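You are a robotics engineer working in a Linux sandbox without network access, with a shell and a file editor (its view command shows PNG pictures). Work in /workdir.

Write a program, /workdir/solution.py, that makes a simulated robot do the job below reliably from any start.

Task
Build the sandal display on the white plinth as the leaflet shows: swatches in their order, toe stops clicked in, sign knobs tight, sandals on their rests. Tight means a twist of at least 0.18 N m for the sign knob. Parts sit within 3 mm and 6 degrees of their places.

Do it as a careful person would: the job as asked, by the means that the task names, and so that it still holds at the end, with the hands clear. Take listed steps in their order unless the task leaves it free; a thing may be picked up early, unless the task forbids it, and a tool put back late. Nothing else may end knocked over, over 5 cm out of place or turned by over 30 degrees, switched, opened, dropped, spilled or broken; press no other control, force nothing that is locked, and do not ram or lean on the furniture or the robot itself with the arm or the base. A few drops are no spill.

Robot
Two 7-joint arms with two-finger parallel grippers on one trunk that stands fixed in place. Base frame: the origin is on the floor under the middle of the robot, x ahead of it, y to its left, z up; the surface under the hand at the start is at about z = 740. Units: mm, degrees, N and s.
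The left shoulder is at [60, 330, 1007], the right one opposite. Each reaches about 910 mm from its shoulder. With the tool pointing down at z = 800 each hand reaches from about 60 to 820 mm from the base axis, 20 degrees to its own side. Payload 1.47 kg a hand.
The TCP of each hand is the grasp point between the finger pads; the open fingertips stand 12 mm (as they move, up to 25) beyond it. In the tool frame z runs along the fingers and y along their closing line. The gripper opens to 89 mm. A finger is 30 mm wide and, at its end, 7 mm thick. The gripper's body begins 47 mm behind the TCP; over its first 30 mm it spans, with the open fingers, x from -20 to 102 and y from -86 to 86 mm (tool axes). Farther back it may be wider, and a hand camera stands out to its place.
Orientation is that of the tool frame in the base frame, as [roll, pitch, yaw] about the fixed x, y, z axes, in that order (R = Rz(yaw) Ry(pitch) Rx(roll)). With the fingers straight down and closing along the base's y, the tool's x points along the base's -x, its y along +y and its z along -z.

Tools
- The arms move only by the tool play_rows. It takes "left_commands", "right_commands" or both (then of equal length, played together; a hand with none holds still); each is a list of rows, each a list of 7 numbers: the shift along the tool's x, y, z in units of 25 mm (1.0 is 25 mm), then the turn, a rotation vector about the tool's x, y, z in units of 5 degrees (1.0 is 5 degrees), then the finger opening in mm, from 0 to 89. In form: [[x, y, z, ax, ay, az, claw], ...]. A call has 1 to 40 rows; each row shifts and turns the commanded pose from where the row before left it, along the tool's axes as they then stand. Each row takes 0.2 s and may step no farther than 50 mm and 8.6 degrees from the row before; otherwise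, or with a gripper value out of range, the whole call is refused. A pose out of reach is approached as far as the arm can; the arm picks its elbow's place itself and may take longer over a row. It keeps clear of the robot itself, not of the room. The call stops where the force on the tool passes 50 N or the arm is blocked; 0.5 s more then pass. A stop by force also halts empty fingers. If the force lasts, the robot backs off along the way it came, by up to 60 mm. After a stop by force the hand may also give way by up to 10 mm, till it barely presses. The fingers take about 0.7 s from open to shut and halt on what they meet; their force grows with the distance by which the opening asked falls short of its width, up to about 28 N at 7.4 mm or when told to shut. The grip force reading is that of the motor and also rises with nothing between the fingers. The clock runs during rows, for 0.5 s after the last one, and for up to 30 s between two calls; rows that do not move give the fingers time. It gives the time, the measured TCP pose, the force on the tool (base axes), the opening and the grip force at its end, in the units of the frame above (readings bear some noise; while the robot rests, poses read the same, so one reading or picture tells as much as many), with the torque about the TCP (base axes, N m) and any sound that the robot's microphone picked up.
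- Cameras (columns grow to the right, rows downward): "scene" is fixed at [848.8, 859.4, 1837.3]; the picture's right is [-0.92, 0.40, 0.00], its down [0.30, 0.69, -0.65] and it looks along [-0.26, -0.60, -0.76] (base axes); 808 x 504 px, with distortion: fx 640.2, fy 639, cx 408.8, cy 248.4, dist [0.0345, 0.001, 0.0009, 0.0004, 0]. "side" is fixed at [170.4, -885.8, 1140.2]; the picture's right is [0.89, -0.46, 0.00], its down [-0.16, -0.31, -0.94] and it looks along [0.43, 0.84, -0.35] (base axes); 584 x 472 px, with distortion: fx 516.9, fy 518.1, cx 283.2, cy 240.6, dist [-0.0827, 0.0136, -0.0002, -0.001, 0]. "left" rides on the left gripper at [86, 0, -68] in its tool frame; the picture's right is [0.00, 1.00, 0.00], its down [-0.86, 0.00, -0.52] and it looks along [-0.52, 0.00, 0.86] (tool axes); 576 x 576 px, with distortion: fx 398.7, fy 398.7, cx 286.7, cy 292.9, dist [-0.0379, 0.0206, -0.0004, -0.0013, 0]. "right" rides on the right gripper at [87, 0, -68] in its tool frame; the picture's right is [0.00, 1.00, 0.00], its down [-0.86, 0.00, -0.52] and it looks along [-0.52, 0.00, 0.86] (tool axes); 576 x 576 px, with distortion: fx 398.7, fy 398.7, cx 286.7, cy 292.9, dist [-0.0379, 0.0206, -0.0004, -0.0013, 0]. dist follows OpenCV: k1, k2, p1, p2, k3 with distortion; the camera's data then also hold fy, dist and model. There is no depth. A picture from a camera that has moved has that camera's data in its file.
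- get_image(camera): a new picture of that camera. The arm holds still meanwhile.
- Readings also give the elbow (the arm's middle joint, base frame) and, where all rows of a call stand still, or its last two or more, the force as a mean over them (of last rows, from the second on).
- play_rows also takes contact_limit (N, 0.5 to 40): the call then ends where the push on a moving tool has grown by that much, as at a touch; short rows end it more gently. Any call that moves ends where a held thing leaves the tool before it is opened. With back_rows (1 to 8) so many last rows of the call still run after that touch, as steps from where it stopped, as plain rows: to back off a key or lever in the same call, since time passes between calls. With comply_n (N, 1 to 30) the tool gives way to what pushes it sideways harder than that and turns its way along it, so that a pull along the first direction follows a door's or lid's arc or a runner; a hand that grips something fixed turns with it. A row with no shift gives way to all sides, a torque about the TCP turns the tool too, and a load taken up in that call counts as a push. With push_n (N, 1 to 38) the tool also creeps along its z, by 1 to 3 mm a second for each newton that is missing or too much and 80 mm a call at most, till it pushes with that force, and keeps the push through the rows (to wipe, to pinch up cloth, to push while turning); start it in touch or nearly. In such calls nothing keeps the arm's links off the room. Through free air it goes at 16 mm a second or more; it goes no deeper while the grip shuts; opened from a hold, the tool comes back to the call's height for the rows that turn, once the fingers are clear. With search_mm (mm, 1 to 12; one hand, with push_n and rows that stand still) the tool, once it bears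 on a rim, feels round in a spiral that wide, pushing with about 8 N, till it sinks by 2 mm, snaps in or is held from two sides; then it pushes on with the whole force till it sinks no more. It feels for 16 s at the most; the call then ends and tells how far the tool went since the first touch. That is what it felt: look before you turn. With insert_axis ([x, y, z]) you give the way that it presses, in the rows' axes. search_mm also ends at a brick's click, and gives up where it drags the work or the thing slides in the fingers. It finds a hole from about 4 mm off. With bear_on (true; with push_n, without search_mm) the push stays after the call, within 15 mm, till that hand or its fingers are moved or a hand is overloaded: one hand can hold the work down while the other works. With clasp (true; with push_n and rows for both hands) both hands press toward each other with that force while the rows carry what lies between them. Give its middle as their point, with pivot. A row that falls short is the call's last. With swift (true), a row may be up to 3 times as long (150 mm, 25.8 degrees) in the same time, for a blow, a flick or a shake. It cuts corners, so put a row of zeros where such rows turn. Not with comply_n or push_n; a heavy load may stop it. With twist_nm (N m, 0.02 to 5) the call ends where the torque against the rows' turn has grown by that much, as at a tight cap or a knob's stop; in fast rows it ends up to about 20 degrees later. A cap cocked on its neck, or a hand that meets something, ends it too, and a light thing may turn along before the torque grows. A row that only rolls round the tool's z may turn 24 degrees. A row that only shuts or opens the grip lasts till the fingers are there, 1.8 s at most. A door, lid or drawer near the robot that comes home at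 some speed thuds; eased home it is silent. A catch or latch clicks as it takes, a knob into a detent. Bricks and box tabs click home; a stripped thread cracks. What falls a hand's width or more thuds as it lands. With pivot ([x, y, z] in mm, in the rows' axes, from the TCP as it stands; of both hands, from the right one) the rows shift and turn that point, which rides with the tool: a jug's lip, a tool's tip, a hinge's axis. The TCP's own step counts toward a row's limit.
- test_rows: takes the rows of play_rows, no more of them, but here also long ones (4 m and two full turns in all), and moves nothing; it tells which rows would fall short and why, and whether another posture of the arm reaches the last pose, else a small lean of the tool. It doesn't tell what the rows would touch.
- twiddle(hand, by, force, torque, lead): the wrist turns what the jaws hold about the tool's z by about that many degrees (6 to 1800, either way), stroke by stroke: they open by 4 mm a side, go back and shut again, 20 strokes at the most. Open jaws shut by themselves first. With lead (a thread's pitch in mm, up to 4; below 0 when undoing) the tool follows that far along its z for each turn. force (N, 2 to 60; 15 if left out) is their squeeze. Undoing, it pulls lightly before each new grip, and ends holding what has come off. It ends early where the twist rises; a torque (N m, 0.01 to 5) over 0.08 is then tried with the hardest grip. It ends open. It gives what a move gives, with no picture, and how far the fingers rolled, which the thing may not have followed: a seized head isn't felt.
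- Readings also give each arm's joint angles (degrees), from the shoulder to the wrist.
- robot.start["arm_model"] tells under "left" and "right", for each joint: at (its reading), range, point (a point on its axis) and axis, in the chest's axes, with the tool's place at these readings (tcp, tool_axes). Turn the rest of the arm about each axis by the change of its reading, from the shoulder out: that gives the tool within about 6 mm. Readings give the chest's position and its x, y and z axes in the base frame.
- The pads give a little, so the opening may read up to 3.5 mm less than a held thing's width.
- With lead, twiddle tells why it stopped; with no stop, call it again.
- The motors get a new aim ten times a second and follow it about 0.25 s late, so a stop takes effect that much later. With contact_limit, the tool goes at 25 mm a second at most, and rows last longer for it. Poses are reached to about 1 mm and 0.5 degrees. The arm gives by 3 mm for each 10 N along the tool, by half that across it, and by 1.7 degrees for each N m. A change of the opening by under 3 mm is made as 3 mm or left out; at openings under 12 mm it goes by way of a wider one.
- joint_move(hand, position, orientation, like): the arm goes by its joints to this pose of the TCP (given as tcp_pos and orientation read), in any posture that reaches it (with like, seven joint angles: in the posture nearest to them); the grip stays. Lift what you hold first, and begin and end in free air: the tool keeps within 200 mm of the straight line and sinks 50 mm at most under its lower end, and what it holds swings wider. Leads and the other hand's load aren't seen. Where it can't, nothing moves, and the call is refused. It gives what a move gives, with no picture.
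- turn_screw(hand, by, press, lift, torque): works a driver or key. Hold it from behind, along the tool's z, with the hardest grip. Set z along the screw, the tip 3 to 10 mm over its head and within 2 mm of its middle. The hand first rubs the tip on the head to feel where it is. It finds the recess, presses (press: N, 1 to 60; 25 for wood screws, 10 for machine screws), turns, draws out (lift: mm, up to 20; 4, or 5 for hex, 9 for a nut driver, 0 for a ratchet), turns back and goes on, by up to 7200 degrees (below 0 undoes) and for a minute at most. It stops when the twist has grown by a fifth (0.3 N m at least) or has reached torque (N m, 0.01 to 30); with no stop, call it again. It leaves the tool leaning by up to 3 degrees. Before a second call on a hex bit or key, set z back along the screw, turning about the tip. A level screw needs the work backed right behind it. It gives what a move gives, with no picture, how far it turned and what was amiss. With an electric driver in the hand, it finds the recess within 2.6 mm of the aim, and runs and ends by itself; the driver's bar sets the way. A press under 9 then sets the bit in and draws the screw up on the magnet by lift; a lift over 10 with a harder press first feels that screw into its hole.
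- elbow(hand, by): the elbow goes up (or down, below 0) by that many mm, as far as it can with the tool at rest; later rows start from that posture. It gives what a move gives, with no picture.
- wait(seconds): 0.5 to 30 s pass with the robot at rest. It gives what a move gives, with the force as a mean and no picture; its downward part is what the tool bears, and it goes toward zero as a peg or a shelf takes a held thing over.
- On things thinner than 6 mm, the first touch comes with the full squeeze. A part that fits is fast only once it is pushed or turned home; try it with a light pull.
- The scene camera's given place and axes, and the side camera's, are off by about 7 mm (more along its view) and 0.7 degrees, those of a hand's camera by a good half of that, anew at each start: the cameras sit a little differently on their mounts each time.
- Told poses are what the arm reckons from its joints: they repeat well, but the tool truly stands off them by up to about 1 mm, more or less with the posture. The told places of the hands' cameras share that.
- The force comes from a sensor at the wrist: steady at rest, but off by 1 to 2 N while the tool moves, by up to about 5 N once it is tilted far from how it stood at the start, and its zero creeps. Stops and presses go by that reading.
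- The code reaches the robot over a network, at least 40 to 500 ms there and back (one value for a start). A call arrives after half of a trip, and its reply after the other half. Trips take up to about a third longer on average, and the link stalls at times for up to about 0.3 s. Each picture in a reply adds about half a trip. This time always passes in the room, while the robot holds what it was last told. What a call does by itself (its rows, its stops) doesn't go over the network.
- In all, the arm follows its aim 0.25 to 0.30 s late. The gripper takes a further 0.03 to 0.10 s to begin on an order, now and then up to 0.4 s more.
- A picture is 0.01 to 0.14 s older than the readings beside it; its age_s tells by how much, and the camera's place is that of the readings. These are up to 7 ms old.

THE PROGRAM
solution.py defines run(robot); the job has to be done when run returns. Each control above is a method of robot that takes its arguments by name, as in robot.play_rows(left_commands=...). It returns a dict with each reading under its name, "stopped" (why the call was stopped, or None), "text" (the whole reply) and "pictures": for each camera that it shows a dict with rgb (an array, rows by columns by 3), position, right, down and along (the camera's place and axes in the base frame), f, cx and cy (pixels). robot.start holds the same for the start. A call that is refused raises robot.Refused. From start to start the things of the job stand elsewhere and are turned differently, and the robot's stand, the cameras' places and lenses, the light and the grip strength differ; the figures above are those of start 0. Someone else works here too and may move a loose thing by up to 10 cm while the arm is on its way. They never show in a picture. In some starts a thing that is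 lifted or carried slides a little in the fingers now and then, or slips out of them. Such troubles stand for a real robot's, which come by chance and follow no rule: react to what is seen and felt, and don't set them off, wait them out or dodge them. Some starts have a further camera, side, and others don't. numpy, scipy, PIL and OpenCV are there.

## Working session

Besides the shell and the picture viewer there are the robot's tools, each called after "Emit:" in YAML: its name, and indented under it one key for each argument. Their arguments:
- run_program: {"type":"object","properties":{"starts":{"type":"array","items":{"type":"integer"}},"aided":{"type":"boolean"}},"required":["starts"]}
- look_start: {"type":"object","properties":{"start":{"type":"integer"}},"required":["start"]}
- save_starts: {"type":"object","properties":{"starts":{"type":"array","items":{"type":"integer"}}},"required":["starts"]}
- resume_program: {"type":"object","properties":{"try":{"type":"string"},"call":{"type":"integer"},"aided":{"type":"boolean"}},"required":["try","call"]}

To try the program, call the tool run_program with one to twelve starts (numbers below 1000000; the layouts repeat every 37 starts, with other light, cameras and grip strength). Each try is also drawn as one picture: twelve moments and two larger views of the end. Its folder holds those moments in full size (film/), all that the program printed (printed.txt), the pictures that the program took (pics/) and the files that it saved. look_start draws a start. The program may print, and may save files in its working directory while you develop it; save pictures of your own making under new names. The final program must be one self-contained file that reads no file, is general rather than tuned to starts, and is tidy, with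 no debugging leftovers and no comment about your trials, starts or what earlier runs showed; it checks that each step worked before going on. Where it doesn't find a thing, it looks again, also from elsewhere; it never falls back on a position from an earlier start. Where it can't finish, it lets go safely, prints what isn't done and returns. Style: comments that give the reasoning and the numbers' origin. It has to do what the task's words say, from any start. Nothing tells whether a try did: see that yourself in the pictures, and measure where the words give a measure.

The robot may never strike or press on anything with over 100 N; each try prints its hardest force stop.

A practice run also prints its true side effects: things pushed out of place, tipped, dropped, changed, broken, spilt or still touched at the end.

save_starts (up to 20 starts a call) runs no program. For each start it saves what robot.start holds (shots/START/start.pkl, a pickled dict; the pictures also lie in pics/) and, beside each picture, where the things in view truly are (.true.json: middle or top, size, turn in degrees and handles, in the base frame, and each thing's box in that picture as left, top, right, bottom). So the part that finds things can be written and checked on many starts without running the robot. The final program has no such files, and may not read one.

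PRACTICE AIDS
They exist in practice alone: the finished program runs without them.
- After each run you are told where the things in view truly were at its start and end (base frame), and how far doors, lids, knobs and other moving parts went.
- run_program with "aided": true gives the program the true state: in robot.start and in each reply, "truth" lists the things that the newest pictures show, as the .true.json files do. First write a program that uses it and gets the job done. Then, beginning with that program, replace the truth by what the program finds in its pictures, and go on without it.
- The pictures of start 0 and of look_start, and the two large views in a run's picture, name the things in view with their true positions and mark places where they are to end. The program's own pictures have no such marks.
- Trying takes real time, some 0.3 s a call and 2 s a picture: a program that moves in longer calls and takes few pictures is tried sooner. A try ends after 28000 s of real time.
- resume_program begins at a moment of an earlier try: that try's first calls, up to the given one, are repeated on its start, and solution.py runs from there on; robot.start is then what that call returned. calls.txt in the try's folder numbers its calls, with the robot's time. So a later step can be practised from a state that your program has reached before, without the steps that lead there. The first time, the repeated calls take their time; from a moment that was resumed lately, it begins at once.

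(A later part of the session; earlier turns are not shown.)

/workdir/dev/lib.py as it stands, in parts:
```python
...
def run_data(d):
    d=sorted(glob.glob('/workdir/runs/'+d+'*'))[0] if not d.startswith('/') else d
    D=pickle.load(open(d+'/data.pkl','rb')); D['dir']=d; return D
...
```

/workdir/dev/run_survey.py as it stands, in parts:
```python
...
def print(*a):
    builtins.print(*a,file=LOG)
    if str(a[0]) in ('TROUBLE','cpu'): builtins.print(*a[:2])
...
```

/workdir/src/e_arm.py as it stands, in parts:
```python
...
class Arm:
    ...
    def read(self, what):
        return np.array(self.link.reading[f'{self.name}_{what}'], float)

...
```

```bash
cd /workdir; cat src/c_vision.py
```

```text
# ----------------------------------------------------------------------------------------------
# Seeing. A part is placed by pulling its model's edges onto the edges in one or more pictures.
# ----------------------------------------------------------------------------------------------


class Seat:
    """What is learnt about one hand: its arm's offset, its camera's true seat and colour cast."""

    def __init__(self):
        self.offset, self.mount, self.white = np.zeros(3), np.eye(4), np.ones(3, np.float32)


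class View:
    """One picture of a hand camera, with the camera's pose and the part that the fingers hide."""

    def __init__(self, picture, told_tool, opening, seat):
        axes = np.array([picture[key] for key in ('right', 'down', 'along')], float).T
        self.told = pose(picture['position'], Rotation.from_matrix(axes).as_matrix())
        self.told_tool, self.opening, self.seat = told_tool, opening, seat
        self.focal = np.array([picture['f'], picture.get('fy', picture['f'])])
        self.centre = np.array([picture['cx'], picture['cy']])
        self.dist = np.array(picture.get('dist', np.zeros(5)), float)
        self.rgb = cv2.GaussianBlur(np.ascontiguousarray(picture['rgb']), (0, 0), 0.7)
        self.others = np.zeros((0, 5, 3))      # the other arm, where it may be in the way
        self.update()

    def update(self):
        self.tool = shifted(self.told_tool, self.seat.offset)
        self.camera = shifted(self.told, self.seat.offset) @ self.seat.mount
        self.eye = self.camera[:3, 3]
        self.maps, self.news = {}, None
        self.open = np.ones(self.rgb.shape[:2], np.uint8)
        palm = box((-24, 24), (-53, 53), (-56, -46))
        for points in corners(moved(grown(np.vstack([finger_boxes(self.opening), palm]), 1.0), self.tool)):
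            if self.local(points)[:, 2].min() > 15:
                cv2.fillConvexPoly(self.open, cv2.convexHull(self.project(points).round().astype(np.int32)), 0)

    def local(self, points):
        return (points - self.eye) @ self.camera[:3, :3]

    def project(self, points):
        q = self.local(np.asarray(points, float))
        xy = np.clip(q[..., :2] / np.maximum(q[..., 2:], 1.0), -3, 3)
        x, y = xy[..., 0], xy[..., 1]
        k1, k2, p1, p2, k3 = self.dist
        r = np.minimum(x * x + y * y, 1.5)         # the lens model holds only inside the picture
        scale = 1 + r * (k1 + r * (k2 + r * k3))
        return self.centre + self.focal * np.stack([x * scale + 2 * p1 * x * y + p2 * (r + 2 * x * x),
                                                    y * scale + 2 * p2 * x * y + p1 * (r + 2 * y * y)], -1)

    def rays(self, pixels):
        lens = np.array([[self.focal[0], 0, self.centre[0]], [0, self.focal[1], self.centre[1]], [0, 0, 1]])
        flat = cv2.undistortPoints(np.asarray(pixels, float).reshape(-1, 1, 2), lens, self.dist)[:, 0]
        return unit(np.c_[flat, np.ones(len(flat))] @ self.camera[:3, :3].T)

    def sample(self, image, pixels):
        return cv2.remap(image, pixels.astype(np.float32), None, cv2.INTER_LINEAR, borderMode=cv2.BORDER_REPLICATE)

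    def shows(self, points, obstacles=()):
        """Which points lie in the picture, hidden neither by the fingers nor by the boxes."""
        pixels = self.project(points)
        ok = (self.local(points)[:, 2] > 30) & ((pixels > 4) & (pixels < np.array(self.open.shape[::-1]) - 5)).all(1)
        ok[ok] = self.open[pixels[ok, 1].astype(int), pixels[ok, 0].astype(int)] > 0
        for boxes in (obstacles, self.others):
            if len(boxes) and ok.any():
                ok[ok] = ray_lengths(self.eye, points[ok] - self.eye, boxes) > 1
        return ok

    def discount(self, things, boxes, table, leaflet):
        """From now on, edges count little off the table, on the leaflet, and where known things
        (pairs of shape and pose) or the boxes account for them."""
        rays = self.rays(np.stack(np.meshgrid(*(np.arange(2, size, 4) for size in self.open.shape[::-1])), -1))
        on_table = ray_lengths(self.eye, rays, table) < ray_lengths(self.eye, rays, leaflet)
        on_table = on_table.reshape(len(self.open[2::4]), -1).astype(np.float32)
        self.news = 0.25 + 0.75 * cv2.resize(cv2.erode(on_table, np.ones((3, 3))), self.open.shape[::-1])
        ends = corners(boxes)[:, [(a, a | bit) for a in range(8) for bit in (1, 2, 4) if not a & bit]].reshape(-1, 2, 3)
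        points = np.vstack([np.linspace(a, b, int(np.linalg.norm(b - a) / 2) + 2) for a, b in ends])
        pixels = [self.project(points[self.shows(points, grown(boxes, -1.5))])]
        pixels += [visible_edges(shape, T, self, ())[2] for shape, T in things]
        for u, v in np.vstack(pixels).round().astype(int):
            cv2.circle(self.news, (u, v), 3, 0.25, -1)

    def picture(self):
        if 'picture' not in self.maps:
            self.maps['picture'] = self.rgb.astype(np.float32)
        return self.maps['picture']

    def colour(self, name):
        """For each pixel, from 0 to 1, how well it goes with one of the kit's colours."""
        if name not in self.maps:
            if len(self.maps) > 3:
                self.maps.clear()              # they take 1.3 MB each and are quickly made anew
            self.maps[name] = colour_map(self.picture() / self.seat.white, name)
        return self.maps[name]


def ramp(value, zero, one):
    return np.clip((value - zero) / (one - zero), 0, 1).astype(np.float32)


def colour_map(rgb, name):
    """The kit's colours lie well apart in u = log(r/g) and w = log(g/b), whatever the exposure.

    The board is at (0.13, 0.26), the racks at (0.23, 0.32), table and plinth at (0, 0)."""
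    r, g, b = np.moveaxis(np.log(rgb + 6), 2, 0)
    u, w = r - g, g - b
    if name in ('black', 'white'):
        small = cv2.medianBlur(cv2.resize(g, None, fx=0.125, fy=0.125, interpolation=cv2.INTER_AREA), 3)
        bright = cv2.resize(cv2.blur(cv2.dilate(small, np.ones((17, 17))), (9, 9)), g.shape[::-1])
        if name == 'white':
            return ramp(np.abs(u + w), 0.3, 0.14) * ramp(np.abs(u), 0.16, 0.08) * ramp(g - bright, -1.2, -0.8)
        tint = 0.22 * ramp(g - bright, -1.0, -2.0)           # dark faces take on the board's colour
        return (ramp(g - bright, -0.3, -0.65) * ramp(np.abs(u + w) - 1.5 * tint, 0.3, 0.16)
                * ramp(np.abs(u) - tint, 0.2, 0.1))
    return {'blue': lambda: ramp(w, -0.13, -0.26) * ramp(u, 0.0, -0.12),
            'teal': lambda: ramp(u, -0.12, -0.28) * ramp(np.abs(w), 0.32, 0.2),
            'green': lambda: ramp(u, 0.0, -0.12) * ramp(w, 0.18, 0.3),
            'red': lambda: ramp(u - w, 0.18, 0.36),
            'yellow': lambda: ramp(w - 2.2 * u, -0.05, 0.2) * ramp(w, 0.42, 0.65) * ramp(u, -0.02, 0.06),
            'brass': lambda: ramp(w - 1.7 * u, 0.05, 0.3) * ramp(w, 0.42, 0.7) * ramp(u, -0.02, 0.06),
            'tan': lambda: ramp(u, 0.27, 0.37) * ramp(w - u, -0.02, 0.1) * ramp(w - 2 * u, 0.15, 0.0),
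            'brown': lambda: ramp(u - 0.5 * w, 0.09, 0.15) * ramp(w - u, 0.18, 0.06) * ramp(u - w, 0.36, 0.22),
            }[name]()


def visible_edges(shape, T, view, obstacles):
    """The model's edge points that a view shows, with their pixels and outward normals."""
    eye = apply(inverse(T), view.eye)
    sight = eye - shape.points
    front_a, front_b = ((face * sight).sum(1) > 0 for face in (shape.face_a, shape.face_b))
    outline = front_a ^ front_b
    # A crease is told from the outline only where neither of its faces is seen at a graze.
    square_on = np.minimum((shape.face_a * unit(sight)).sum(1), (shape.face_b * unit(sight)).sum(1)) > 0.15
    index = np.nonzero(outline | (square_on & shape.sharp))[0]
    for k, piece in enumerate(shape.pieces):
        if piece.planes is not None and len(shape.pieces) > 1:
            depth = shape.points[index] @ piece.planes[:, :3].T + piece.planes[:, 3] + 0.2
            rate = sight[index] @ piece.planes[:, :3].T + 1e-9
            enter = np.where(rate < 0, -depth / rate, 0).max(1)
            leave = np.where(rate > 0, -depth / rate, 1).min(1)
            index = index[(enter >= leave) | (shape.piece[index] == k)]
    index = index[view.shows(apply(T, shape.points[index]), obstacles)]
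    points, steps = apply(T, shape.points[index]), shape.steps[index] @ T[:3, :3].T
    pixels = view.project(points)
    along = view.project(points + steps / 2) - view.project(points - steps / 2)
    normals = unit(along[:, ::-1] * (1, -1))
    outward = np.where(shape.mark[index, None], np.cross(shape.steps, shape.face_a)[index],
                       (shape.face_a + shape.face_b)[index])
    flip = ((view.project(points + unit(outward) @ T[:3, :3].T) - pixels) * normals).sum(1) < 0
    normals[flip] *= -1
    return index, points, pixels, normals, np.linalg.norm(along, axis=1), (outline | shape.mark)[index]


class Match:
    """For each visible edge point of a model, the likeliest edge in the picture within reach."""

    def __init__(self, shape, T, view, obstacles, reach):
        index, self.points, self.pixels, self.normals, length, outline = visible_edges(shape, T, view, obstacles)
        self.index, self.length = index, length * np.where(outline, 1.0, 0.4)
        if not len(index):
            self.offset = self.strength = np.zeros(0)
            self.slope = np.zeros((0, 3))
            return
        span = int(np.ceil(reach)) + 1
        steps = np.arange(-span - 4, span + 5)
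        line = self.pixels[:, None] + steps[:, None] * self.normals[:, None]
        beside = self.normals[:, None, ::-1] * (1.3, -1.3)
        rgb = sum(view.sample(view.picture(), line + k * beside) for k in (-1, 0, 1)) / 3

        def at(values, by):
            return values[:, 4 + by:values.shape[1] - 4 + by]

        step = at(rgb, 1) - at(rgb, -1)
        rise = np.linalg.norm(step, axis=2)
        # Contrast relative to the brightness there; the 25 keeps grain in the dark from counting.
        contrast = rise / (np.linalg.norm(at(rgb, 2) + at(rgb, -2), axis=2) / 2 + 25)
        score = contrast ** 2 / (contrast ** 2 + 0.07 ** 2)
        score[shape.hole[index]] *= step[shape.hole[index]].sum(2) > 0         # holes are darker inside
        for k, piece in enumerate(shape.pieces):
            mine = shape.piece[index] == k
            if piece.colour and mine.any():
                member = view.sample(view.colour(piece.colour), line[mine])
                inside, outside = ((at(member, 2 * s) + at(member, 4 * s)) / 2 for s in (-1, 1))
                score[mine] *= (0.1 + 0.9 * inside) * np.where(outline[mine, None], 1 - 0.7 * outside,
                                                               0.1 + 0.9 * outside)
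        if view.news is not None:
            score *= at(view.sample(view.news, line), 0)
        before, here, after = rise[:, :-2], rise[:, 1:-1], rise[:, 2:]
        score = score[:, 1:-1] * (here >= before) * (here > after)
        place = steps[5:-5] + 0.5 * (before - after) / np.minimum(before + after - 2 * here, -1e-6)
        best = np.arange(len(index)), (score * np.exp(-(steps[5:-5] / (reach + 1)) ** 2)).argmax(1)
        self.strength = score[best]
        self.offset = np.where(self.strength > 0, place[best], 0)
        # How many pixels the edge moves along its normal for each mm that the point moves.
        q, scaled = view.local(self.points), self.normals * view.focal
        slope = np.c_[scaled, -(scaled * q[:, :2]).sum(1) / q[:, 2]] / q[:, 2:]
        self.slope = slope @ view.camera[:3, :3].T

    def weights(self):
        """Neighbouring points err alike, so a view counts as 30 independent ones at most."""
        return self.strength * self.length / max(self.length.sum() / 30, 6.0)

    def by_motion(self, about):
        """Pixels per mm of shift and per degree of turn about a point, in the base frame."""
        return np.c_[self.slope, np.radians(np.cross(self.points - about, self.slope))]

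    def support(self, only=slice(None), width=1.2):
        """The length, in pixels, of the model's edges that the picture bears out."""
        return (self.length * self.strength * np.exp(-0.5 * (self.offset / width) ** 2))[only].sum()


def robust_step(J, offsets, weights, prior, drift, scale):
    """Least squares that disregard stray matches, with a prior that pulls drift back to zero."""
    step = np.zeros(J.shape[1])
    for width in (2 * scale, scale, scale):
        w = weights / (1 + ((offsets - J @ step) / width) ** 2) ** 2
        step = np.linalg.solve(J.T @ (J * w[:, None]) + np.diag(prior), J.T @ (w * offsets) - prior * drift)
    return step


# How far a first guess may be off: mm along and degrees about x, y and z.
ON_SURFACE = np.array([20, 20, 0.02, 0.02, 0.02, 20])
ANY_POSE = np.array([20, 20, 10, 20, 20, 20])
STANDING = np.array([1.2, 1.2, 0.4, 1, 1, 2])              # of a part that has been seen before
IN_A_HAND = np.array([1.5, 1.5, 1.5, 2, 2, 2])


def fit(shape, T, views, obstacles, doubt=ANY_POSE, reaches=(12, 8, 5, 3, 2, 2), axes=np.eye(3)):
    """The pose near T that suits the views, the share of its edges found, and their length."""
    drift, frame = np.zeros(6), np.kron(np.eye(2), axes)
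    obstacles = [between(view.eye, apply(T, shape.middle), shape.size.max(), obstacles) for view in views]
    for reach in reaches:
        about = apply(T, shape.middle)
        matches = [Match(shape, T, view, boxes, reach) for view, boxes in zip(views, obstacles)]
        step = robust_step(np.vstack([m.by_motion(about) for m in matches]) @ frame,
                           np.hstack([m.offset for m in matches]), np.hstack([m.weights() for m in matches]),
                           1.0 / np.square(doubt), drift, 0.6 + reach / 3)
        drift += step
        step = frame @ step
        T = shifted(turned(T, spin(step[3:]), about), step[:3])
    matches = [Match(shape, T, view, boxes, 2) for view, boxes in zip(views, obstacles)]
    length = sum(m.length.sum() for m in matches)
    return T, sum(m.support() for m in matches) / (length + 20), length


def between(eye, point, size, boxes):
    """Those of the boxes that may hide something of this size at the point."""
    if not len(boxes):
        return boxes
    z = unit(point - eye)
    x = unit(np.cross(z, X if abs(z[0]) < 0.9 else Y))
    half = size / 2 + 20
    beam = box((-half, half), (-half, half), (0, np.linalg.norm(point - eye) + half),
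               pose(eye, np.c_[x, np.cross(z, x), z]))
    return grown(boxes[box_gaps(np.repeat(beam, len(boxes), 0), boxes) < 0], -0.8)


def find_plinth(plinth, views, height):
    """Coarse pose of the plinth: a pale rectangle with a rim of warm-coloured board round it.

    Floor and table can pass for that, so the wells and sockets must be seen in it as well."""
    guesses, cell = [], 3.0
    u, v = np.meshgrid(np.arange(100, 1000, cell), np.arange(-500, 500, cell), indexing='ij')
    for yaw in range(-12, 13, 3):
        frame = pose((0, 0, height), spin(Z * yaw))
        points = apply(frame, np.c_[u.ravel(), v.ravel(), np.zeros(u.size)])
        total, seen = np.zeros(u.shape), np.zeros(u.shape)
        for view in views:
            rgb = view.sample(view.picture(), view.project(points).reshape(*u.shape, 2)) + 6
            shown = view.shows(points).reshape(u.shape)
            total += np.log(rgb[..., 0] / rgb[..., 2]) * shown
            seen += shown

        def band(x, y, at=(0, 0)):
            size = (int(y / cell) | 1, int(x / cell) | 1)
            sums = [np.roll(cv2.blur(a, size), [-round(s / cell) for s in at], (0, 1)) for a in (total, seen)]
            return np.where(sums[1] > 0.3, sums[0] / (sums[1] + 1e-6), np.nan)

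        inside = band(300, 280)
        rims = [band(9, 280, (s * 163, 0)) for s in (1, -1)] + [band(300, 9, (0, s * 153)) for s in (1, -1)]
        contrast = np.nan_to_num(np.array(rims) - inside)
        score = (contrast.mean(0) + contrast.min(0)) / 2
        for _ in range(3):
            i, j = np.unravel_index(score.argmax(), score.shape)
            guesses.append((score[i, j], frame @ pose((u[i, j], v[i, j], 0))))
            score[np.hypot(u - u[i, j], v - v[i, j]) < 60] = 0
    tried = []
    for _, guess in sorted(guesses, key=lambda entry: -entry[0]):
        if len(tried) < 5 and all(np.linalg.norm((guess - T)[:3, 3]) > 40 for T in tried):
            tried.append(guess)
            for view in views:
                T = fit(plinth, guess, [view], (), (20, 20, 10, 1, 1, 5), (20, 12, 8, 5, 3, 2))[0]
                match = Match(plinth, T, view, (), 2)
                holes = plinth.hole[match.index]
                if match.support(only=holes) > max(150, 0.35 * match.length[holes].sum()):
                    return pose((*T[:2, 3], height), spin(Z * yaw_of(T)))
    return None


def calibrate(plinth, kit, views, obstacles, height_known):
    """Fit the plinth's pose and the seats of the cameras that took the views, all together.

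    Returns the pose and, for each view, the share of the plinth's edges that was found."""
    seats = list({id(view.seat): view.seat for view in views}.values())
    # The plinth lies level. As stated, a camera's seat is off by some 4 mm and 0.4 degrees and
    # an arm by about 1 mm. Turning hands tell all of these apart, except for the height.
    free = 0.01 if height_known else 1.0
    doubt = np.array([30, 30, 10 * free, 0.05, 0.05, 5] + [6, 6, 6, 0.6, 0.6, 0.6, 1, 1, free] * len(seats))
    drift = np.zeros(len(doubt))
    for reach in (5, 3, 2, 2) if height_known else (22, 16, 12, 8, 5, 3, 2):
        matches = [Match(plinth, kit, view, grown(moved(obstacles, kit), -0.8), reach) for view in views]
        rows = []
        for view, match in zip(views, matches):
            J, at = np.zeros((len(match.offset), len(doubt))), 6 + 9 * seats.index(view.seat)
            J[:, :6] = match.by_motion(kit[:3, 3])
            J[:, at:at + 6] = -match.by_motion(view.eye) @ np.kron(np.eye(2), view.camera[:3, :3])
            J[:, at + 6:at + 9] = -match.slope
            rows.append(J)
        step = robust_step(np.vstack(rows), np.hstack([m.offset for m in matches]),
                           np.hstack([m.weights() for m in matches]), 1.0 / doubt ** 2, drift, 0.8 + reach / 3)
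        drift += step
        kit = pose(kit[:3, 3] + step[:3], spin(step[3:6]) @ kit[:3, :3])
        for seat, change in zip(seats, step[6:].reshape(-1, 9)):
            seat.mount = seat.mount @ pose(change[:3], spin(change[3:6]))
            seat.offset = seat.offset + change[6:]
        for view in views:
            view.update()
    return kit, [m.support() / (m.length.sum() + 20) for m in matches]


def white_of(views, kit):
    """A camera's colour cast, from the plinth's white top."""
    grid = np.mgrid[-100:101:10, -90:91:10, 0:1].reshape(3, -1).T
    points = apply(kit, grid)
    rgb = np.vstack([view.sample(view.picture(), view.project(points)[None])[0, view.shows(points)] for view in views])
    rgb = rgb[rgb.max(1) <= max(245, np.percentile(rgb.max(1), 20))]          # clipped pixels have no cast
    return np.median(rgb / rgb[:, 1:2], axis=0).astype(np.float32)
```

```bash
cd /workdir; cat dev/lib.py; cat /tmp/j.py; cat dev/mock.py; cat dev/fallen.py
```

```text
"the program's modules, for offline tests"
import glob,json,pickle,sys,os
for f in sorted(glob.glob('/workdir/src/[a-y]_*.py')): exec(compile(open(f).read(),f,'exec'))
np.set_printoptions(suppress=True,precision=2,linewidth=200)
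def save(name,rgb): cv2.imwrite('/workdir/v/'+name,np.ascontiguousarray(rgb[...,::-1]))
def sheet(ims,n):
    h=max(i.shape[0] for i in ims); w=max(i.shape[1] for i in ims)
    ims=[np.pad(i,((0,h-i.shape[0]),(0,w-i.shape[1]),(0,0))) for i in ims]
    while len(ims)%n: ims.append(np.zeros_like(ims[0]))
    return np.vstack([np.hstack(ims[i:i+n]) for i in range(0,len(ims),n)])
def label(im,t):
    im=np.ascontiguousarray(im); cv2.putText(im,str(t),(3,14),0,0.45,(255,0,255),1); return im
def old_view(png,opening=89,seat=None):
    c=json.load(open(png[:-4]+'.json')); c['rgb']=cv2.imread(png)[...,::-1].copy()
    cam=pose(c['position'],np.array([c['right'],c['down'],c['along']]).T)
    return View(c,cam@inverse(CAMERA),opening,seat or Seat())
def overlay(shape,T,view,obst=(),size=400,pad=12,gamma=0.7,dots=True,mask=False):
    "crop round the model with its visible edge points"
    m=Match(shape,T,view,grown(obst,-0.8) if len(obst) else obst,2)
    uv=view.project(apply(T,shape.vertices)); c=(uv.min(0)+uv.max(0))/2; r=min(np.ptp(uv,axis=0).max()/2+pad,300); s=size/(2*r)
    M=np.array([[s,0,size/2-s*c[0]],[0,s,size/2-s*c[1]]])
    im=((view.rgb/255.)**gamma*255).astype(np.uint8)
    if mask: im=im//(2-view.open[...,None])
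    im=cv2.warpAffine(im,M,(size,size),flags=cv2.INTER_CUBIC)
    if dots:
      for p,st,o in zip(m.pixels,m.strength,m.offset):
        q=(M[:,:2]@p+M[:,2]); good=st*np.exp(-.5*(o/1.2)**2)>0.35
        cv2.circle(im,(int(q[0]*8),int(q[1]*8)),9,(0,255,0) if good else (255,0,255),-1,cv2.LINE_AA,3)
    return im
def load_run(d):
    D=pickle.load(open(d+'/data.pkl','rb')); seats={}; V=[]
    for x in D['views']:
        v=View.__new__(View); v.__dict__.update(x)
        s=seats.setdefault(x['hand'],Seat()); s.__dict__.update(x['seat']); v.seat=s; v.update(); V.append(v)
    T={}
    for v in V:
        for t in v.truth or []: T.setdefault((t['name'],tuple(np.round(np.array(t['centre'])/8))),t)
    return D['kit'],V,list(T.values())
RUNS=sorted(glob.glob('/workdir/runs/021_*')+glob.glob('/workdir/runs/023_*'))
def crop(v,p,r,size=250,g=.55,text=''):
    p=np.asarray(p,float); c=v.project(p[None])[0]; rr=r*v.focal[0]/np.linalg.norm(p-v.eye); s=size/2/rr
    im=cv2.warpAffine(((v.rgb/255.)**g*255).astype(np.uint8),np.array([[s,0,size/2-s*c[0]],[0,s,size/2-s*c[1]]]),(size,size),flags=cv2.INTER_CUBIC)
    return label(im,'%s d%.0f el%.0f'%(text,np.linalg.norm(p-v.eye),90-angle(v.eye-p,Z)))
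def nearest(V,p,n=3): return sorted([v for v in V if v.shows(np.asarray(p,float)[None])[0]],key=lambda v:np.linalg.norm(v.eye-p))[:n]

def log(*a): pass
def trace(*a): pass
def keep(*a): pass
def show(*a): pass
def truth_error(*a): return ''
def run_data(d):
    d=sorted(glob.glob('/workdir/runs/'+d+'*'))[0] if not d.startswith('/') else d
    D=pickle.load(open(d+'/data.pkl','rb')); D['dir']=d; return D
def view_at(D,call):
    x=[v for v in D['views'] if v['call']==call][0]; v=View.__new__(View); v.__dict__.update(x)
    v.seat=Seat(); v.seat.__dict__.update(D['final']['seats'][x['hand']=='right'])
    f=sorted([p for p in glob.glob(D['dir']+'/pics/*.png') if not os.path.basename(p).startswith('000')],key=lambda p:int(os.path.basename(p).split('_')[0]))
    f=f[len(f)-len(D['views']):][[u['call'] for u in D['views']].index(call)]; assert x['hand'] in f
    v.rgb=cv2.GaussianBlur(cv2.imread(f)[...,::-1].copy(),(0,0),0.7); v.update(); return v
def offline(D,state=None):
    "a Builder in a saved state, with no robot behind it"
    class R: start=dict(D['start']); Refused=Exception
    b=Builder(R); s=D['final'] if state is None else D['states'][state]
    b.kit,b.leaflet,b.unseen,b.order=s['kit'],s['leaflet'],s['unseen'],s['order']
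    for a,x in zip(b.arms,s['seats']): a.seat.__dict__.update(x)
    for p in b.parts: p.__dict__.update(s['parts'][p.name])
    return b
exec(open('/workdir/dev/lib.py').read())
D=run_data(sys.argv[1]); h=sys.argv[2]; a,b=int(sys.argv[3]),int(sys.argv[4])
if len(sys.argv)>5: print(D['start']['arm_model'][h]['range'], D['start']['arm_model'][h]['at'])
last=None
for call,name,args,r in D['moves']:
    if a<=call<=b and (h+'_commands' in args or args.get('hand')==h):
        R=Rotation.from_euler('xyz',r[h+'_orientation'],degrees=True).as_matrix(); hd,tl=heading_and_tilt(pose(R=R))
        j=np.round(r[h+'_joint angles']).astype(int).tolist()
        if last is None or np.abs(np.array(j)-last).max()>6: print(call,name[:5],len(args.get(h+'_commands',[])),np.round(r[h+'_tcp_pos']).astype(int).tolist(),'hd',round(hd),'tilt',tl[:2].round().astype(int).tolist(),j,np.round(r[h+'_elbow']).astype(int).tolist()); last=np.array(j)
"kinematic mock: runs the planner over the saved layouts without the simulator"
exec(open('/workdir/dev/lib.py').read())
import time,traceback
VERB=os.environ.get('V')
def log(*a):
    if VERB or a[0] in ('TROUBLE','stroke','  click poses'): print('   ',*a)
class Refused(Exception): pass
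class Fake:
    Refused=Refused
    def __init__(s,n):
        s.start=pickle.load(open(f'/workdir/shots/{n}/start.pkl','rb')); s.r=dict(s.start); s.t=0; s.calls=0
    def setup(s,b): s.arms={a.name:a for a in b.arms}; s.T={a.name:a.told() for a in b.arms}; s.b=b
    def walk(s,h,rows):
        T=s.T[h]; out=[]
        for r in rows:
            T=T@pose(np.array(r[:3])*25,spin(np.array(r[3:6])*5)); out.append(T)
        return np.array(out)
    def test_rows(s,**k):
        (key,rows),=k.items(); h=key.split('_')[0]; s.calls+=1
        if len(rows)>40: raise Refused('long')
        P=Posture(s.arms[h].shoulder,s.walk(h,rows))
        return dict(text='ok' if np.isfinite(P.strain()).all() else 'fall short')
    def play_rows(s,**k):
        s.calls+=1; n=0; s.r['text']=''; s.r['stopped']=None
        if len([h for h in s.T if h+'_commands' in k])==2:
            assert len(k['left_commands'])==len(k['right_commands']); s.r['text']='heard: snap'
        for h in s.T:
            rows=k.get(h+'_commands')
            if rows is None: continue
            R=np.array(rows); f=3 if k.get('swift') else 1
            assert 1<=len(rows)<=40 and np.linalg.norm(R[:,:3],axis=1).max()<=2*f and np.linalg.norm(R[:,3:6],axis=1).max()<=1.72*f,(R,)
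            T=s.T[h]=s.walk(h,rows)[-1]; a=s.arms[h]; P=Posture(a.shoulder,T[None]); n=len(rows)
            j=list(s.r[h+'_joint angles']); j[6]=P.roll[0]*a.roll_sign
            s.r.update({h+'_tcp_pos':T[:3,3].tolist(),h+'_orientation':Rotation.from_matrix(T[:3,:3]).as_euler('xyz',degrees=True).tolist(),h+'_joint angles':j,h+'_elbow':P.elbow[0].tolist(),h+'_gripper_width':rows[-1][6] or (a.span if a.part else 27 if s.knob else 0)})
        s.t+=0.2*n+0.8; s.r['t']=s.t; return dict(s.r)
    def elbow(s,**k): return dict(s.r)
    knob=False
Arm.holds=lambda s:True
Bench.snap=lambda s,a:type('V',(),dict(others=np.zeros((0,5,3)),tool=a.tool(),camera=a.tool()@CAMERA))()
Bench.confirm=lambda s,*a,**k:True
Bench.check_plinth=lambda s:np.eye(4)
Porter.toe_height=lambda s,*a:0
Arm.play_clear=Arm.play
Porter.check_hold=lambda s,*a:None
def _loc(s,p): v=[]; s.close_look(p,v); s.close_look(p,v); p.sure=True
Bench.locate=_loc
def _t(s,p):
    a,T,st=s.stroke_for(p); p.pose=shifted(p.pose,Z*-6)
Builder.tighten=_t
def layout(n,f,b):
    T={}
    for x in glob.glob(f'/workdir/shots/{n}/pics/*.true.json'):
        for t in json.load(open(x))['things']: T[(t['name'],tuple(t['centre']))]=t
    T=list(T.values()); sp=[t for t in T if t['name']=='sign pole' and t['centre'][1]>0][0]
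    b.kit=pose((sp['centre'][0]-75,sp['centre'][1]-410,765)); b.unseen=b.unseen[:0]; b.order=list(PRINTED)
    b.leaflet=grown(moved(leaflet_shape().boxes,pose((240,48,-25))),5)
    b.ticket.pose=b.kit@pose((-143.3,407,-13),spin(Y*3))
    for side in SIDES:
        b.posts[side].pose=b.kit@pose((20,side*RACK_Y,-14)); b.poles[side].pose=b.kit@pose((75,side*RACK_Y,-14)); b.stops[side].pose=b.kit@pose((-35,side*RACK_Y,6))
        b.rests[side].pose=b.kit@pose((-9.5,side*325,-3.4),spin(Y*-3)); b.knobs[side].pose=b.kit@pose((-190,side*350,-25))
    for p in b.parts: p.sure=p.pose is not None
    def put(p,t,yaw,tilt=np.eye(3)): p.pose=levelled(pose(t['centre'],tilt@spin(Z*yaw))@pose(-p.shape.middle),p)
    for t in T:
        k=apply(inverse(b.kit),t['centre']); out=X*np.sign(k[0]) if abs(k[0]-10)-179>abs(k[1])-439 else Y*np.sign(k[1])
        if 'swatch' in t['name']:
            p=b.swatches[t['name'].split()[0]]; put(p,t,0,spin(np.cross(Z,out)*t['tilt']))
            low=apply(p.pose,p.shape.vertices)[:,2].min(); p.pose[2,3]+=max(0,740-low)
        if 'holder' in t['name']:
            b.holder.pose=pose(t['centre'],spin(Z*(t['yaw']+90))@spin(Y*t['tilt']))@pose(-b.holder.shape.middle)
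        if 'sandal' in t['name']: put(b.sandals[int(np.sign(k[1]))],t,t['yaw']+180)
        if t['name']=='display sign': b.sign.pose=pose(t['centre'],spin(Z*(t['yaw']+90))@spin(Y*t['tilt']))@pose(-b.sign.shape.middle)
    for k,p in enumerate(b.parts):
        if p.pose is None: print('   unseen',p.name); p.pose=b.kit@pose((120+3*k,-200-9*k,-16))
for n in map(int,sys.argv[1:] if 'NOMAIN' not in globals() else []):
    f=Fake(n); b=Builder(f); f.setup(b); layout(n,f,b); t0=time.time(); picks=[]
    pk=b.pick
    def pick(e): picks.append(e.part.name.split()[-2][:2]+e.part.name.split()[-1][:2]+e.arm.name[0].upper() if ' ' in e.part.name else e.part.name[:3]); pk(e)
    b.pick=pick
    for words,work in b.steps()[1:]:
        try: work()
        except Trouble as e: print('   FAILED',words,e)
    print(n,b.kit[:2,3],'cpu %.0f t %.0f calls %d'%(time.time()-t0,f.t,f.calls),len(picks),' '.join(picks),flush=True)
"mock: a part lies somewhere at random when its step comes"
NOMAIN=1
exec(open('/workdir/dev/mock.py').read())
seed=int(sys.argv[1]); kinds=sys.argv[2].split(','); count=int(sys.argv[3])
def prepare(n,upto):
    f=Fake(n); b=Builder(f); f.setup(b); layout(n,f,b)
    b.knobs[1].pose=b.kit@pose((-120,330,-16)); b.knobs[-1].pose=b.kit@pose((-120,-330,-16))
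    keepb=b.bring
    def bring(part,place): part.pose=place.goals()[0]@place.settles; part.sure=True
    b.bring=bring; b.click=lambda *a:setattr(b.link,'snaps',b.link.snaps+1); b.square=lambda *a:None; b.tighten=lambda p:None
    for words,work in b.steps()[1:upto]: work()
    b.bring=keepb; del b.click,b.square,b.tighten
    for a in b.arms: b.park(a)
    return f,b
STEP=dict(post=(8,9),rest=(10,11),stop=(12,13),pole=(14,15),sign=(16,16),knob=(17,18),holder=(6,6),swatch=(3,5))
if VERB:
    _plan=Porter.plan
    def plan(s,part,place,limit=np.inf):
        t=s.taking(part,part.pose@part.alike(),part.grips); g=s.giving(part,place)[0]
        ang=np.array([round(angle(x.tool[:3,2],-Z)) for x in part.grips])
        for a,b_,arm in zip(t,g,s.arms):
            A=np.isfinite(a.cost).any(0); B=np.isfinite(b_.cost).any(0)
            print('  diag',type(place).__name__,len(place.poses),arm.name,'take',sorted(set(ang[A].tolist())),'give',sorted(set(ang[B].tolist())),'both',(A&B).sum(),'onward',np.isfinite(place.onward).mean().round(2))
        return _plan(s,part,place,limit)
    Porter.plan=plan
    Porter.recover=lambda s:1/0
for k in ([count] if VERB else range(count)):
  for kind in kinds:
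    dice=np.random.default_rng([seed,k,len(kind),ord(kind[1])]); n=int(dice.integers(37)); s=int(dice.integers(2)); side=(1,-1)[s]; step=STEP[kind][s]
    f,b=prepare(n,step)
    part=dict(post=b.posts[side],rest=b.rests[side],stop=b.stops[side],pole=b.poles[side],sign=b.sign,knob=b.knobs[side],holder=b.holder,swatch=b.swatches[b.order[step-1]] if kind=='swatch' else 0)[kind]
    src=apply(inverse(b.kit),part.middle()); part.pose=None
    dst=dict(post=(0,50*side),rest=(0,50*side),stop=(-127,50*side),pole=(138,118*side),sign=(138,0),knob=(138,118*side),holder=RECESS,swatch=WELLS[2])[kind]
    for _ in range(3000):
        lies=part.lies if kind!='sign' else part.lies[1:]
        if kind=='rest': lies=[part.lies[i] for i in (0,2,3,4)]
        if kind in('knob','swatch'): lies=[l for l in lies if abs(l[2,2])>.99 or abs(l[2,2])<.01]
        lie=lies[dice.integers(len(lies))]; t=dice.random(); xy=src[:2]*(1-t)+np.array(dst)*t+dice.normal(0,40,2)
        T=pose((*xy,0),spin(Z*dice.uniform(0,360))@lie@spin(Z*(dice.uniform(0,360) if part.turns==24 else 0)))@pose(-part.shape.middle)
        v=apply(T,corners(part.shape.boxes).reshape(-1,3)); fl=floor_height(v[:,0],v[:,1])
        if (np.ptp(fl)>0 and kind!='sign') or v[:,0].min()<-197 or v[:,1].max()>472: continue
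        fl=[fl.max()]
        T=b.kit@shifted(T,Z*(fl[0]-v[:,2].min()+0.05))
        if clearance(np.array([moved(part.shape.boxes,shifted(T,Z*u)) for u in (0,15,30,50)]),b.surroundings()).min()>0: break
    part.pose=levelled(T,part); part.sure=True
    picks=[]; pk=b.pick; t0=time.time(); where=apply(inverse(b.kit),part.middle()).round()
    def pick(e): picks.append(e.arm.name[0].upper()+('air' if e.place.in_air else 'stop' if isinstance(e.place,Stopover) else '')); pk(e)
    b.pick=pick; info=(k,kind,side,'layout',n,b.kit[:2,3],where,'tilt',round(part.tilt()),'dir',round(np.degrees(np.arctan2(*part.pose[1::-1,2]))))
    try: b.steps()[step][1](); res='ok'
    except Trouble as e: res='FAILED %s'%e
    except Exception: res='CRASH '+traceback.format_exc()[-(60 if VERB else 600):]
    print(*info,picks,res,'cpu %.0f'%(time.time()-t0),flush=True)
```

```bash
cd /workdir; for n in 229 254; do echo == $n; grep -n "TROUBLE\|=====\|no unwind\|Error" runs/030_start$n/log.txt | tail -12 | cut -c1-170; done; tail -30 runs/030_start229/log.txt | cut -c1-220
```

```text
== 229
53: 127  184 ===== 2 swatch 2 of 5
82: 197  287 ===== 3 swatch 3 of 5
103: 243  354 ===== 4 swatch 4 of 5
134: 319  473 ===== 5 swatch 5 of 5
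148: 351  517 ===== 6 ticket holder
178: 406  592 ===== 7 ticket
200: 447  631 no unwind
205: 451  634 ===== 8 left post
218: 475  669 ===== 9 right post
231: 497  699 ===== 10 left shoe rest
241: 515  722 ===== 11 right shoe rest
251: 535  746 ===== 12 left toe stop
== 254
1:   0    0 ===== 0 finding the plinth and the parts, and reading the leaflet
16:  79  138 ===== 1 swatch 1 of 5
45: 149  248 ===== 2 swatch 2 of 5
69: 204  330 ===== 3 swatch 3 of 5
92: 233  342 TROUBLE the right arm finds no place to look from
113: 258  349 TROUBLE the right arm finds no place to look from
141: 295  363 TROUBLE the right arm finds no place to look from
162: 320  369 TROUBLE the right arm finds no place to look from
190: 357  384 TROUBLE the right arm finds no place to look from
211: 382  390 TROUBLE the right arm finds no place to look from
 571  780   click poses the right arm finds no free way
 576  782     test_rows: right : row 9, 10, 11 (row 9: joint 6, 7 at its end (1 is at the shoulder); short by 44.0 mm and 15.0 degrees; another posture of
 579  784     test_rows: right : row 1, 2, 3, 4, 9, 10, 11, 12 (row 1: joint 6 at its end (1 is at the shoulder); short by 47.0 mm and 12.0 degrees; anoth
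 579  784   click poses the right arm finds no free way
 584  787     test_rows: right : row 9, 10, 11 (row 9: joint 6, 7 at its end (1 is at the shoulder); short by 43.0 mm and 15.0 degrees; another posture of
 587  789     test_rows: right : row 8, 9, 10, 11, 12 (row 8: joint 6, 7 at its end (1 is at the shoulder); short by 56.0 mm and 18.0 degrees; another pos
 587  789   click poses the right arm finds no free way
 592  792     test_rows: right : row 9, 10 (row 9: joint 6, 7 at its end (1 is at the shoulder); short by 60.0 mm and 19.0 degrees; another posture of the
 595  793     test_rows: right : row 8, 9, 10, 11 (row 8: joint 6, 7 at its end (1 is at the shoulder); short by 52.0 mm and 16.0 degrees; another posture
 595  793   click poses the right arm finds no free way
 600  797     test_rows: right : row 9, 10, 11 (row 9: joint 6, 7 at its end (1 is at the shoulder); short by 42.0 mm and 14.0 degrees; another posture of
 603  798     test_rows: right : row 9, 10, 11, 12, 13 (row 9: joint 6, 7 at its end (1 is at the shoulder); short by 57.0 mm and 20.0 degrees; another po
 603  798   click poses the right arm finds no free way
 608  802     test_rows: right : row 9, 10, 11 (row 9: joint 6, 7 at its end (1 is at the shoulder); short by 43.0 mm and 15.0 degrees; another posture of
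 611  804     test_rows: right : row 8, 9, 10, 11, 12 (row 8: joint 6, 7 at its end (1 is at the shoulder); short by 54.0 mm and 17.0 degrees; another pos
 611  804   click poses the right arm finds no free way
 616  808     test_rows: right : row 9, 10 (row 9: joint 6, 7 at its end (1 is at the shoulder); short by 60.0 mm and 19.0 degrees; another posture of the
 619  809     test_rows: right : row 8, 9, 10, 11 (row 8: joint 6, 7 at its end (1 is at the shoulder); short by 52.0 mm and 16.0 degrees; another posture
 619  809   click poses the right arm finds no free way
 619  809 Traceback (most recent call last):
  File "solution.py", line 2847, in run
    work()
    ~~~~^^
  File "solution.py", line 2577, in set_stop
    self.click(part, base, self.rest_place(side).goals()[0])
    ~~~~~~~~~~^^^^^^^^^^^^^^^^^^^^^^^^^^^^^^^^^^^^^^^^^^^^^^
  File "solution.py", line 2623, in click
    raise Trouble(f'the hands find no room to press the {part.name} in')
<run_path>.Trouble: the hands find no room to press the left toe stop in
```

```bash
cd /workdir; cat > /tmp/flips.py <<'E'
exec(open('/workdir/dev/lib.py').read())
for d in sorted(glob.glob('/workdir/runs/030_*')+glob.glob('/workdir/runs/029_*')):
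    try: D=run_data(d)
    except Exception as e: continue
    for h in ('left','right'):
        J=np.array([[c]+list(r[h+'_joint angles']) for c,n,a,r in D['moves']])
        bad=(np.abs(J[:,5])>110)|(J[:,6]<0)
        runs=[(int(g[0][0]),int(g[-1][0])) for k,g in ((k,[x for x,_ in g]) for k,g in itertools.groupby(zip(J,bad),lambda e:e[1])) if k]
        print(d[-12:],h,'j1',J[:,1].min().round(),J[:,1].max().round(),'j2',J[:,2].min().round(),J[:,2].max().round(),'j3',J[:,3].min().round(),J[:,3].max().round(),'j5',J[:,5].min().round(),J[:,5].max().round(),'j6',J[:,6].min().round(),J[:,6].max().round(),runs[:8], int(J[-1,0]))
E
python /tmp/flips.py
```

```text
029_start196 left j1 -15.0 46.0 j2 -30.0 44.0 j3 -37.0 11.0 j5 -18.0 42.0 j6 36.0 88.0 [] 707
029_start196 right j1 -42.0 45.0 j2 -36.0 60.0 j3 -45.0 47.0 j5 -95.0 59.0 j6 8.0 91.0 [] 707
030_start223 left j1 -43.0 104.0 j2 -64.0 64.0 j3 -62.0 57.0 j5 -70.0 65.0 j6 -38.0 114.0 [(696, 698)] 1232
030_start223 right j1 -33.0 174.0 j2 -62.0 70.0 j3 -152.0 44.0 j5 -85.0 53.0 j6 -9.0 111.0 [(1025, 1025)] 1232
030_start224 left j1 -85.0 94.0 j2 -55.0 60.0 j3 -52.0 90.0 j5 -58.0 59.0 j6 -8.0 105.0 [(633, 633)] 888
030_start224 right j1 -172.0 99.0 j2 -66.0 68.0 j3 -82.0 165.0 j5 -60.0 119.0 j6 -23.0 107.0 [(181, 181), (230, 231)] 888
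030_start226 left j1 -24.0 101.0 j2 -42.0 58.0 j3 -58.0 46.0 j5 -54.0 60.0 j6 29.0 116.0 [] 574
030_start226 right j1 -55.0 81.0 j2 -76.0 66.0 j3 -57.0 55.0 j5 -81.0 62.0 j6 14.0 108.0 [] 574
030_start229 left j1 -81.0 112.0 j2 -53.0 73.0 j3 -66.0 115.0 j5 -60.0 64.0 j6 17.0 103.0 [] 618
030_start229 right j1 -114.0 175.0 j2 -57.0 67.0 j3 -152.0 160.0 j5 -86.0 176.0 j6 -95.0 107.0 [(372, 618)] 618
030_start235 left j1 15.0 167.0 j2 -41.0 75.0 j3 -156.0 -5.0 j5 -76.0 56.0 j6 7.0 117.0 [] 398
030_start235 right j1 -20.0 75.0 j2 -37.0 68.0 j3 -43.0 21.0 j5 -27.0 54.0 j6 34.0 91.0 [] 398
030_start245 left j1 -49.0 82.0 j2 -42.0 77.0 j3 -64.0 61.0 j5 -52.0 93.0 j6 9.0 94.0 [] 1858
030_start245 right j1 -162.0 53.0 j2 -68.0 64.0 j3 -92.0 144.0 j5 -89.0 87.0 j6 -6.0 114.0 [(278, 278)] 1858
030_start254 left j1 -21.0 99.0 j2 -31.0 53.0 j3 -67.0 14.0 j5 -76.0 52.0 j6 9.0 103.0 [] 374
030_start254 right j1 -33.0 109.0 j2 -40.0 68.0 j3 -91.0 82.0 j5 -175.0 37.0 j6 -94.0 96.0 [(171, 374)] 374
030_start255 left j1 -46.0 93.0 j2 -29.0 71.0 j3 -55.0 44.0 j5 -80.0 42.0 j6 4.0 104.0 [] 1083
030_start255 right j1 -175.0 51.0 j2 -60.0 65.0 j3 -47.0 160.0 j5 -96.0 64.0 j6 8.0 94.0 [] 1083
030_start257 left j1 -1.0 93.0 j2 -29.0 58.0 j3 -65.0 -6.0 j5 -28.0 49.0 j6 49.0 95.0 [] 125
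030_start257 right j1 -18.0 76.0 j2 -50.0 55.0 j3 -60.0 24.0 j5 -45.0 48.0 j6 30.0 101.0 [] 125
```

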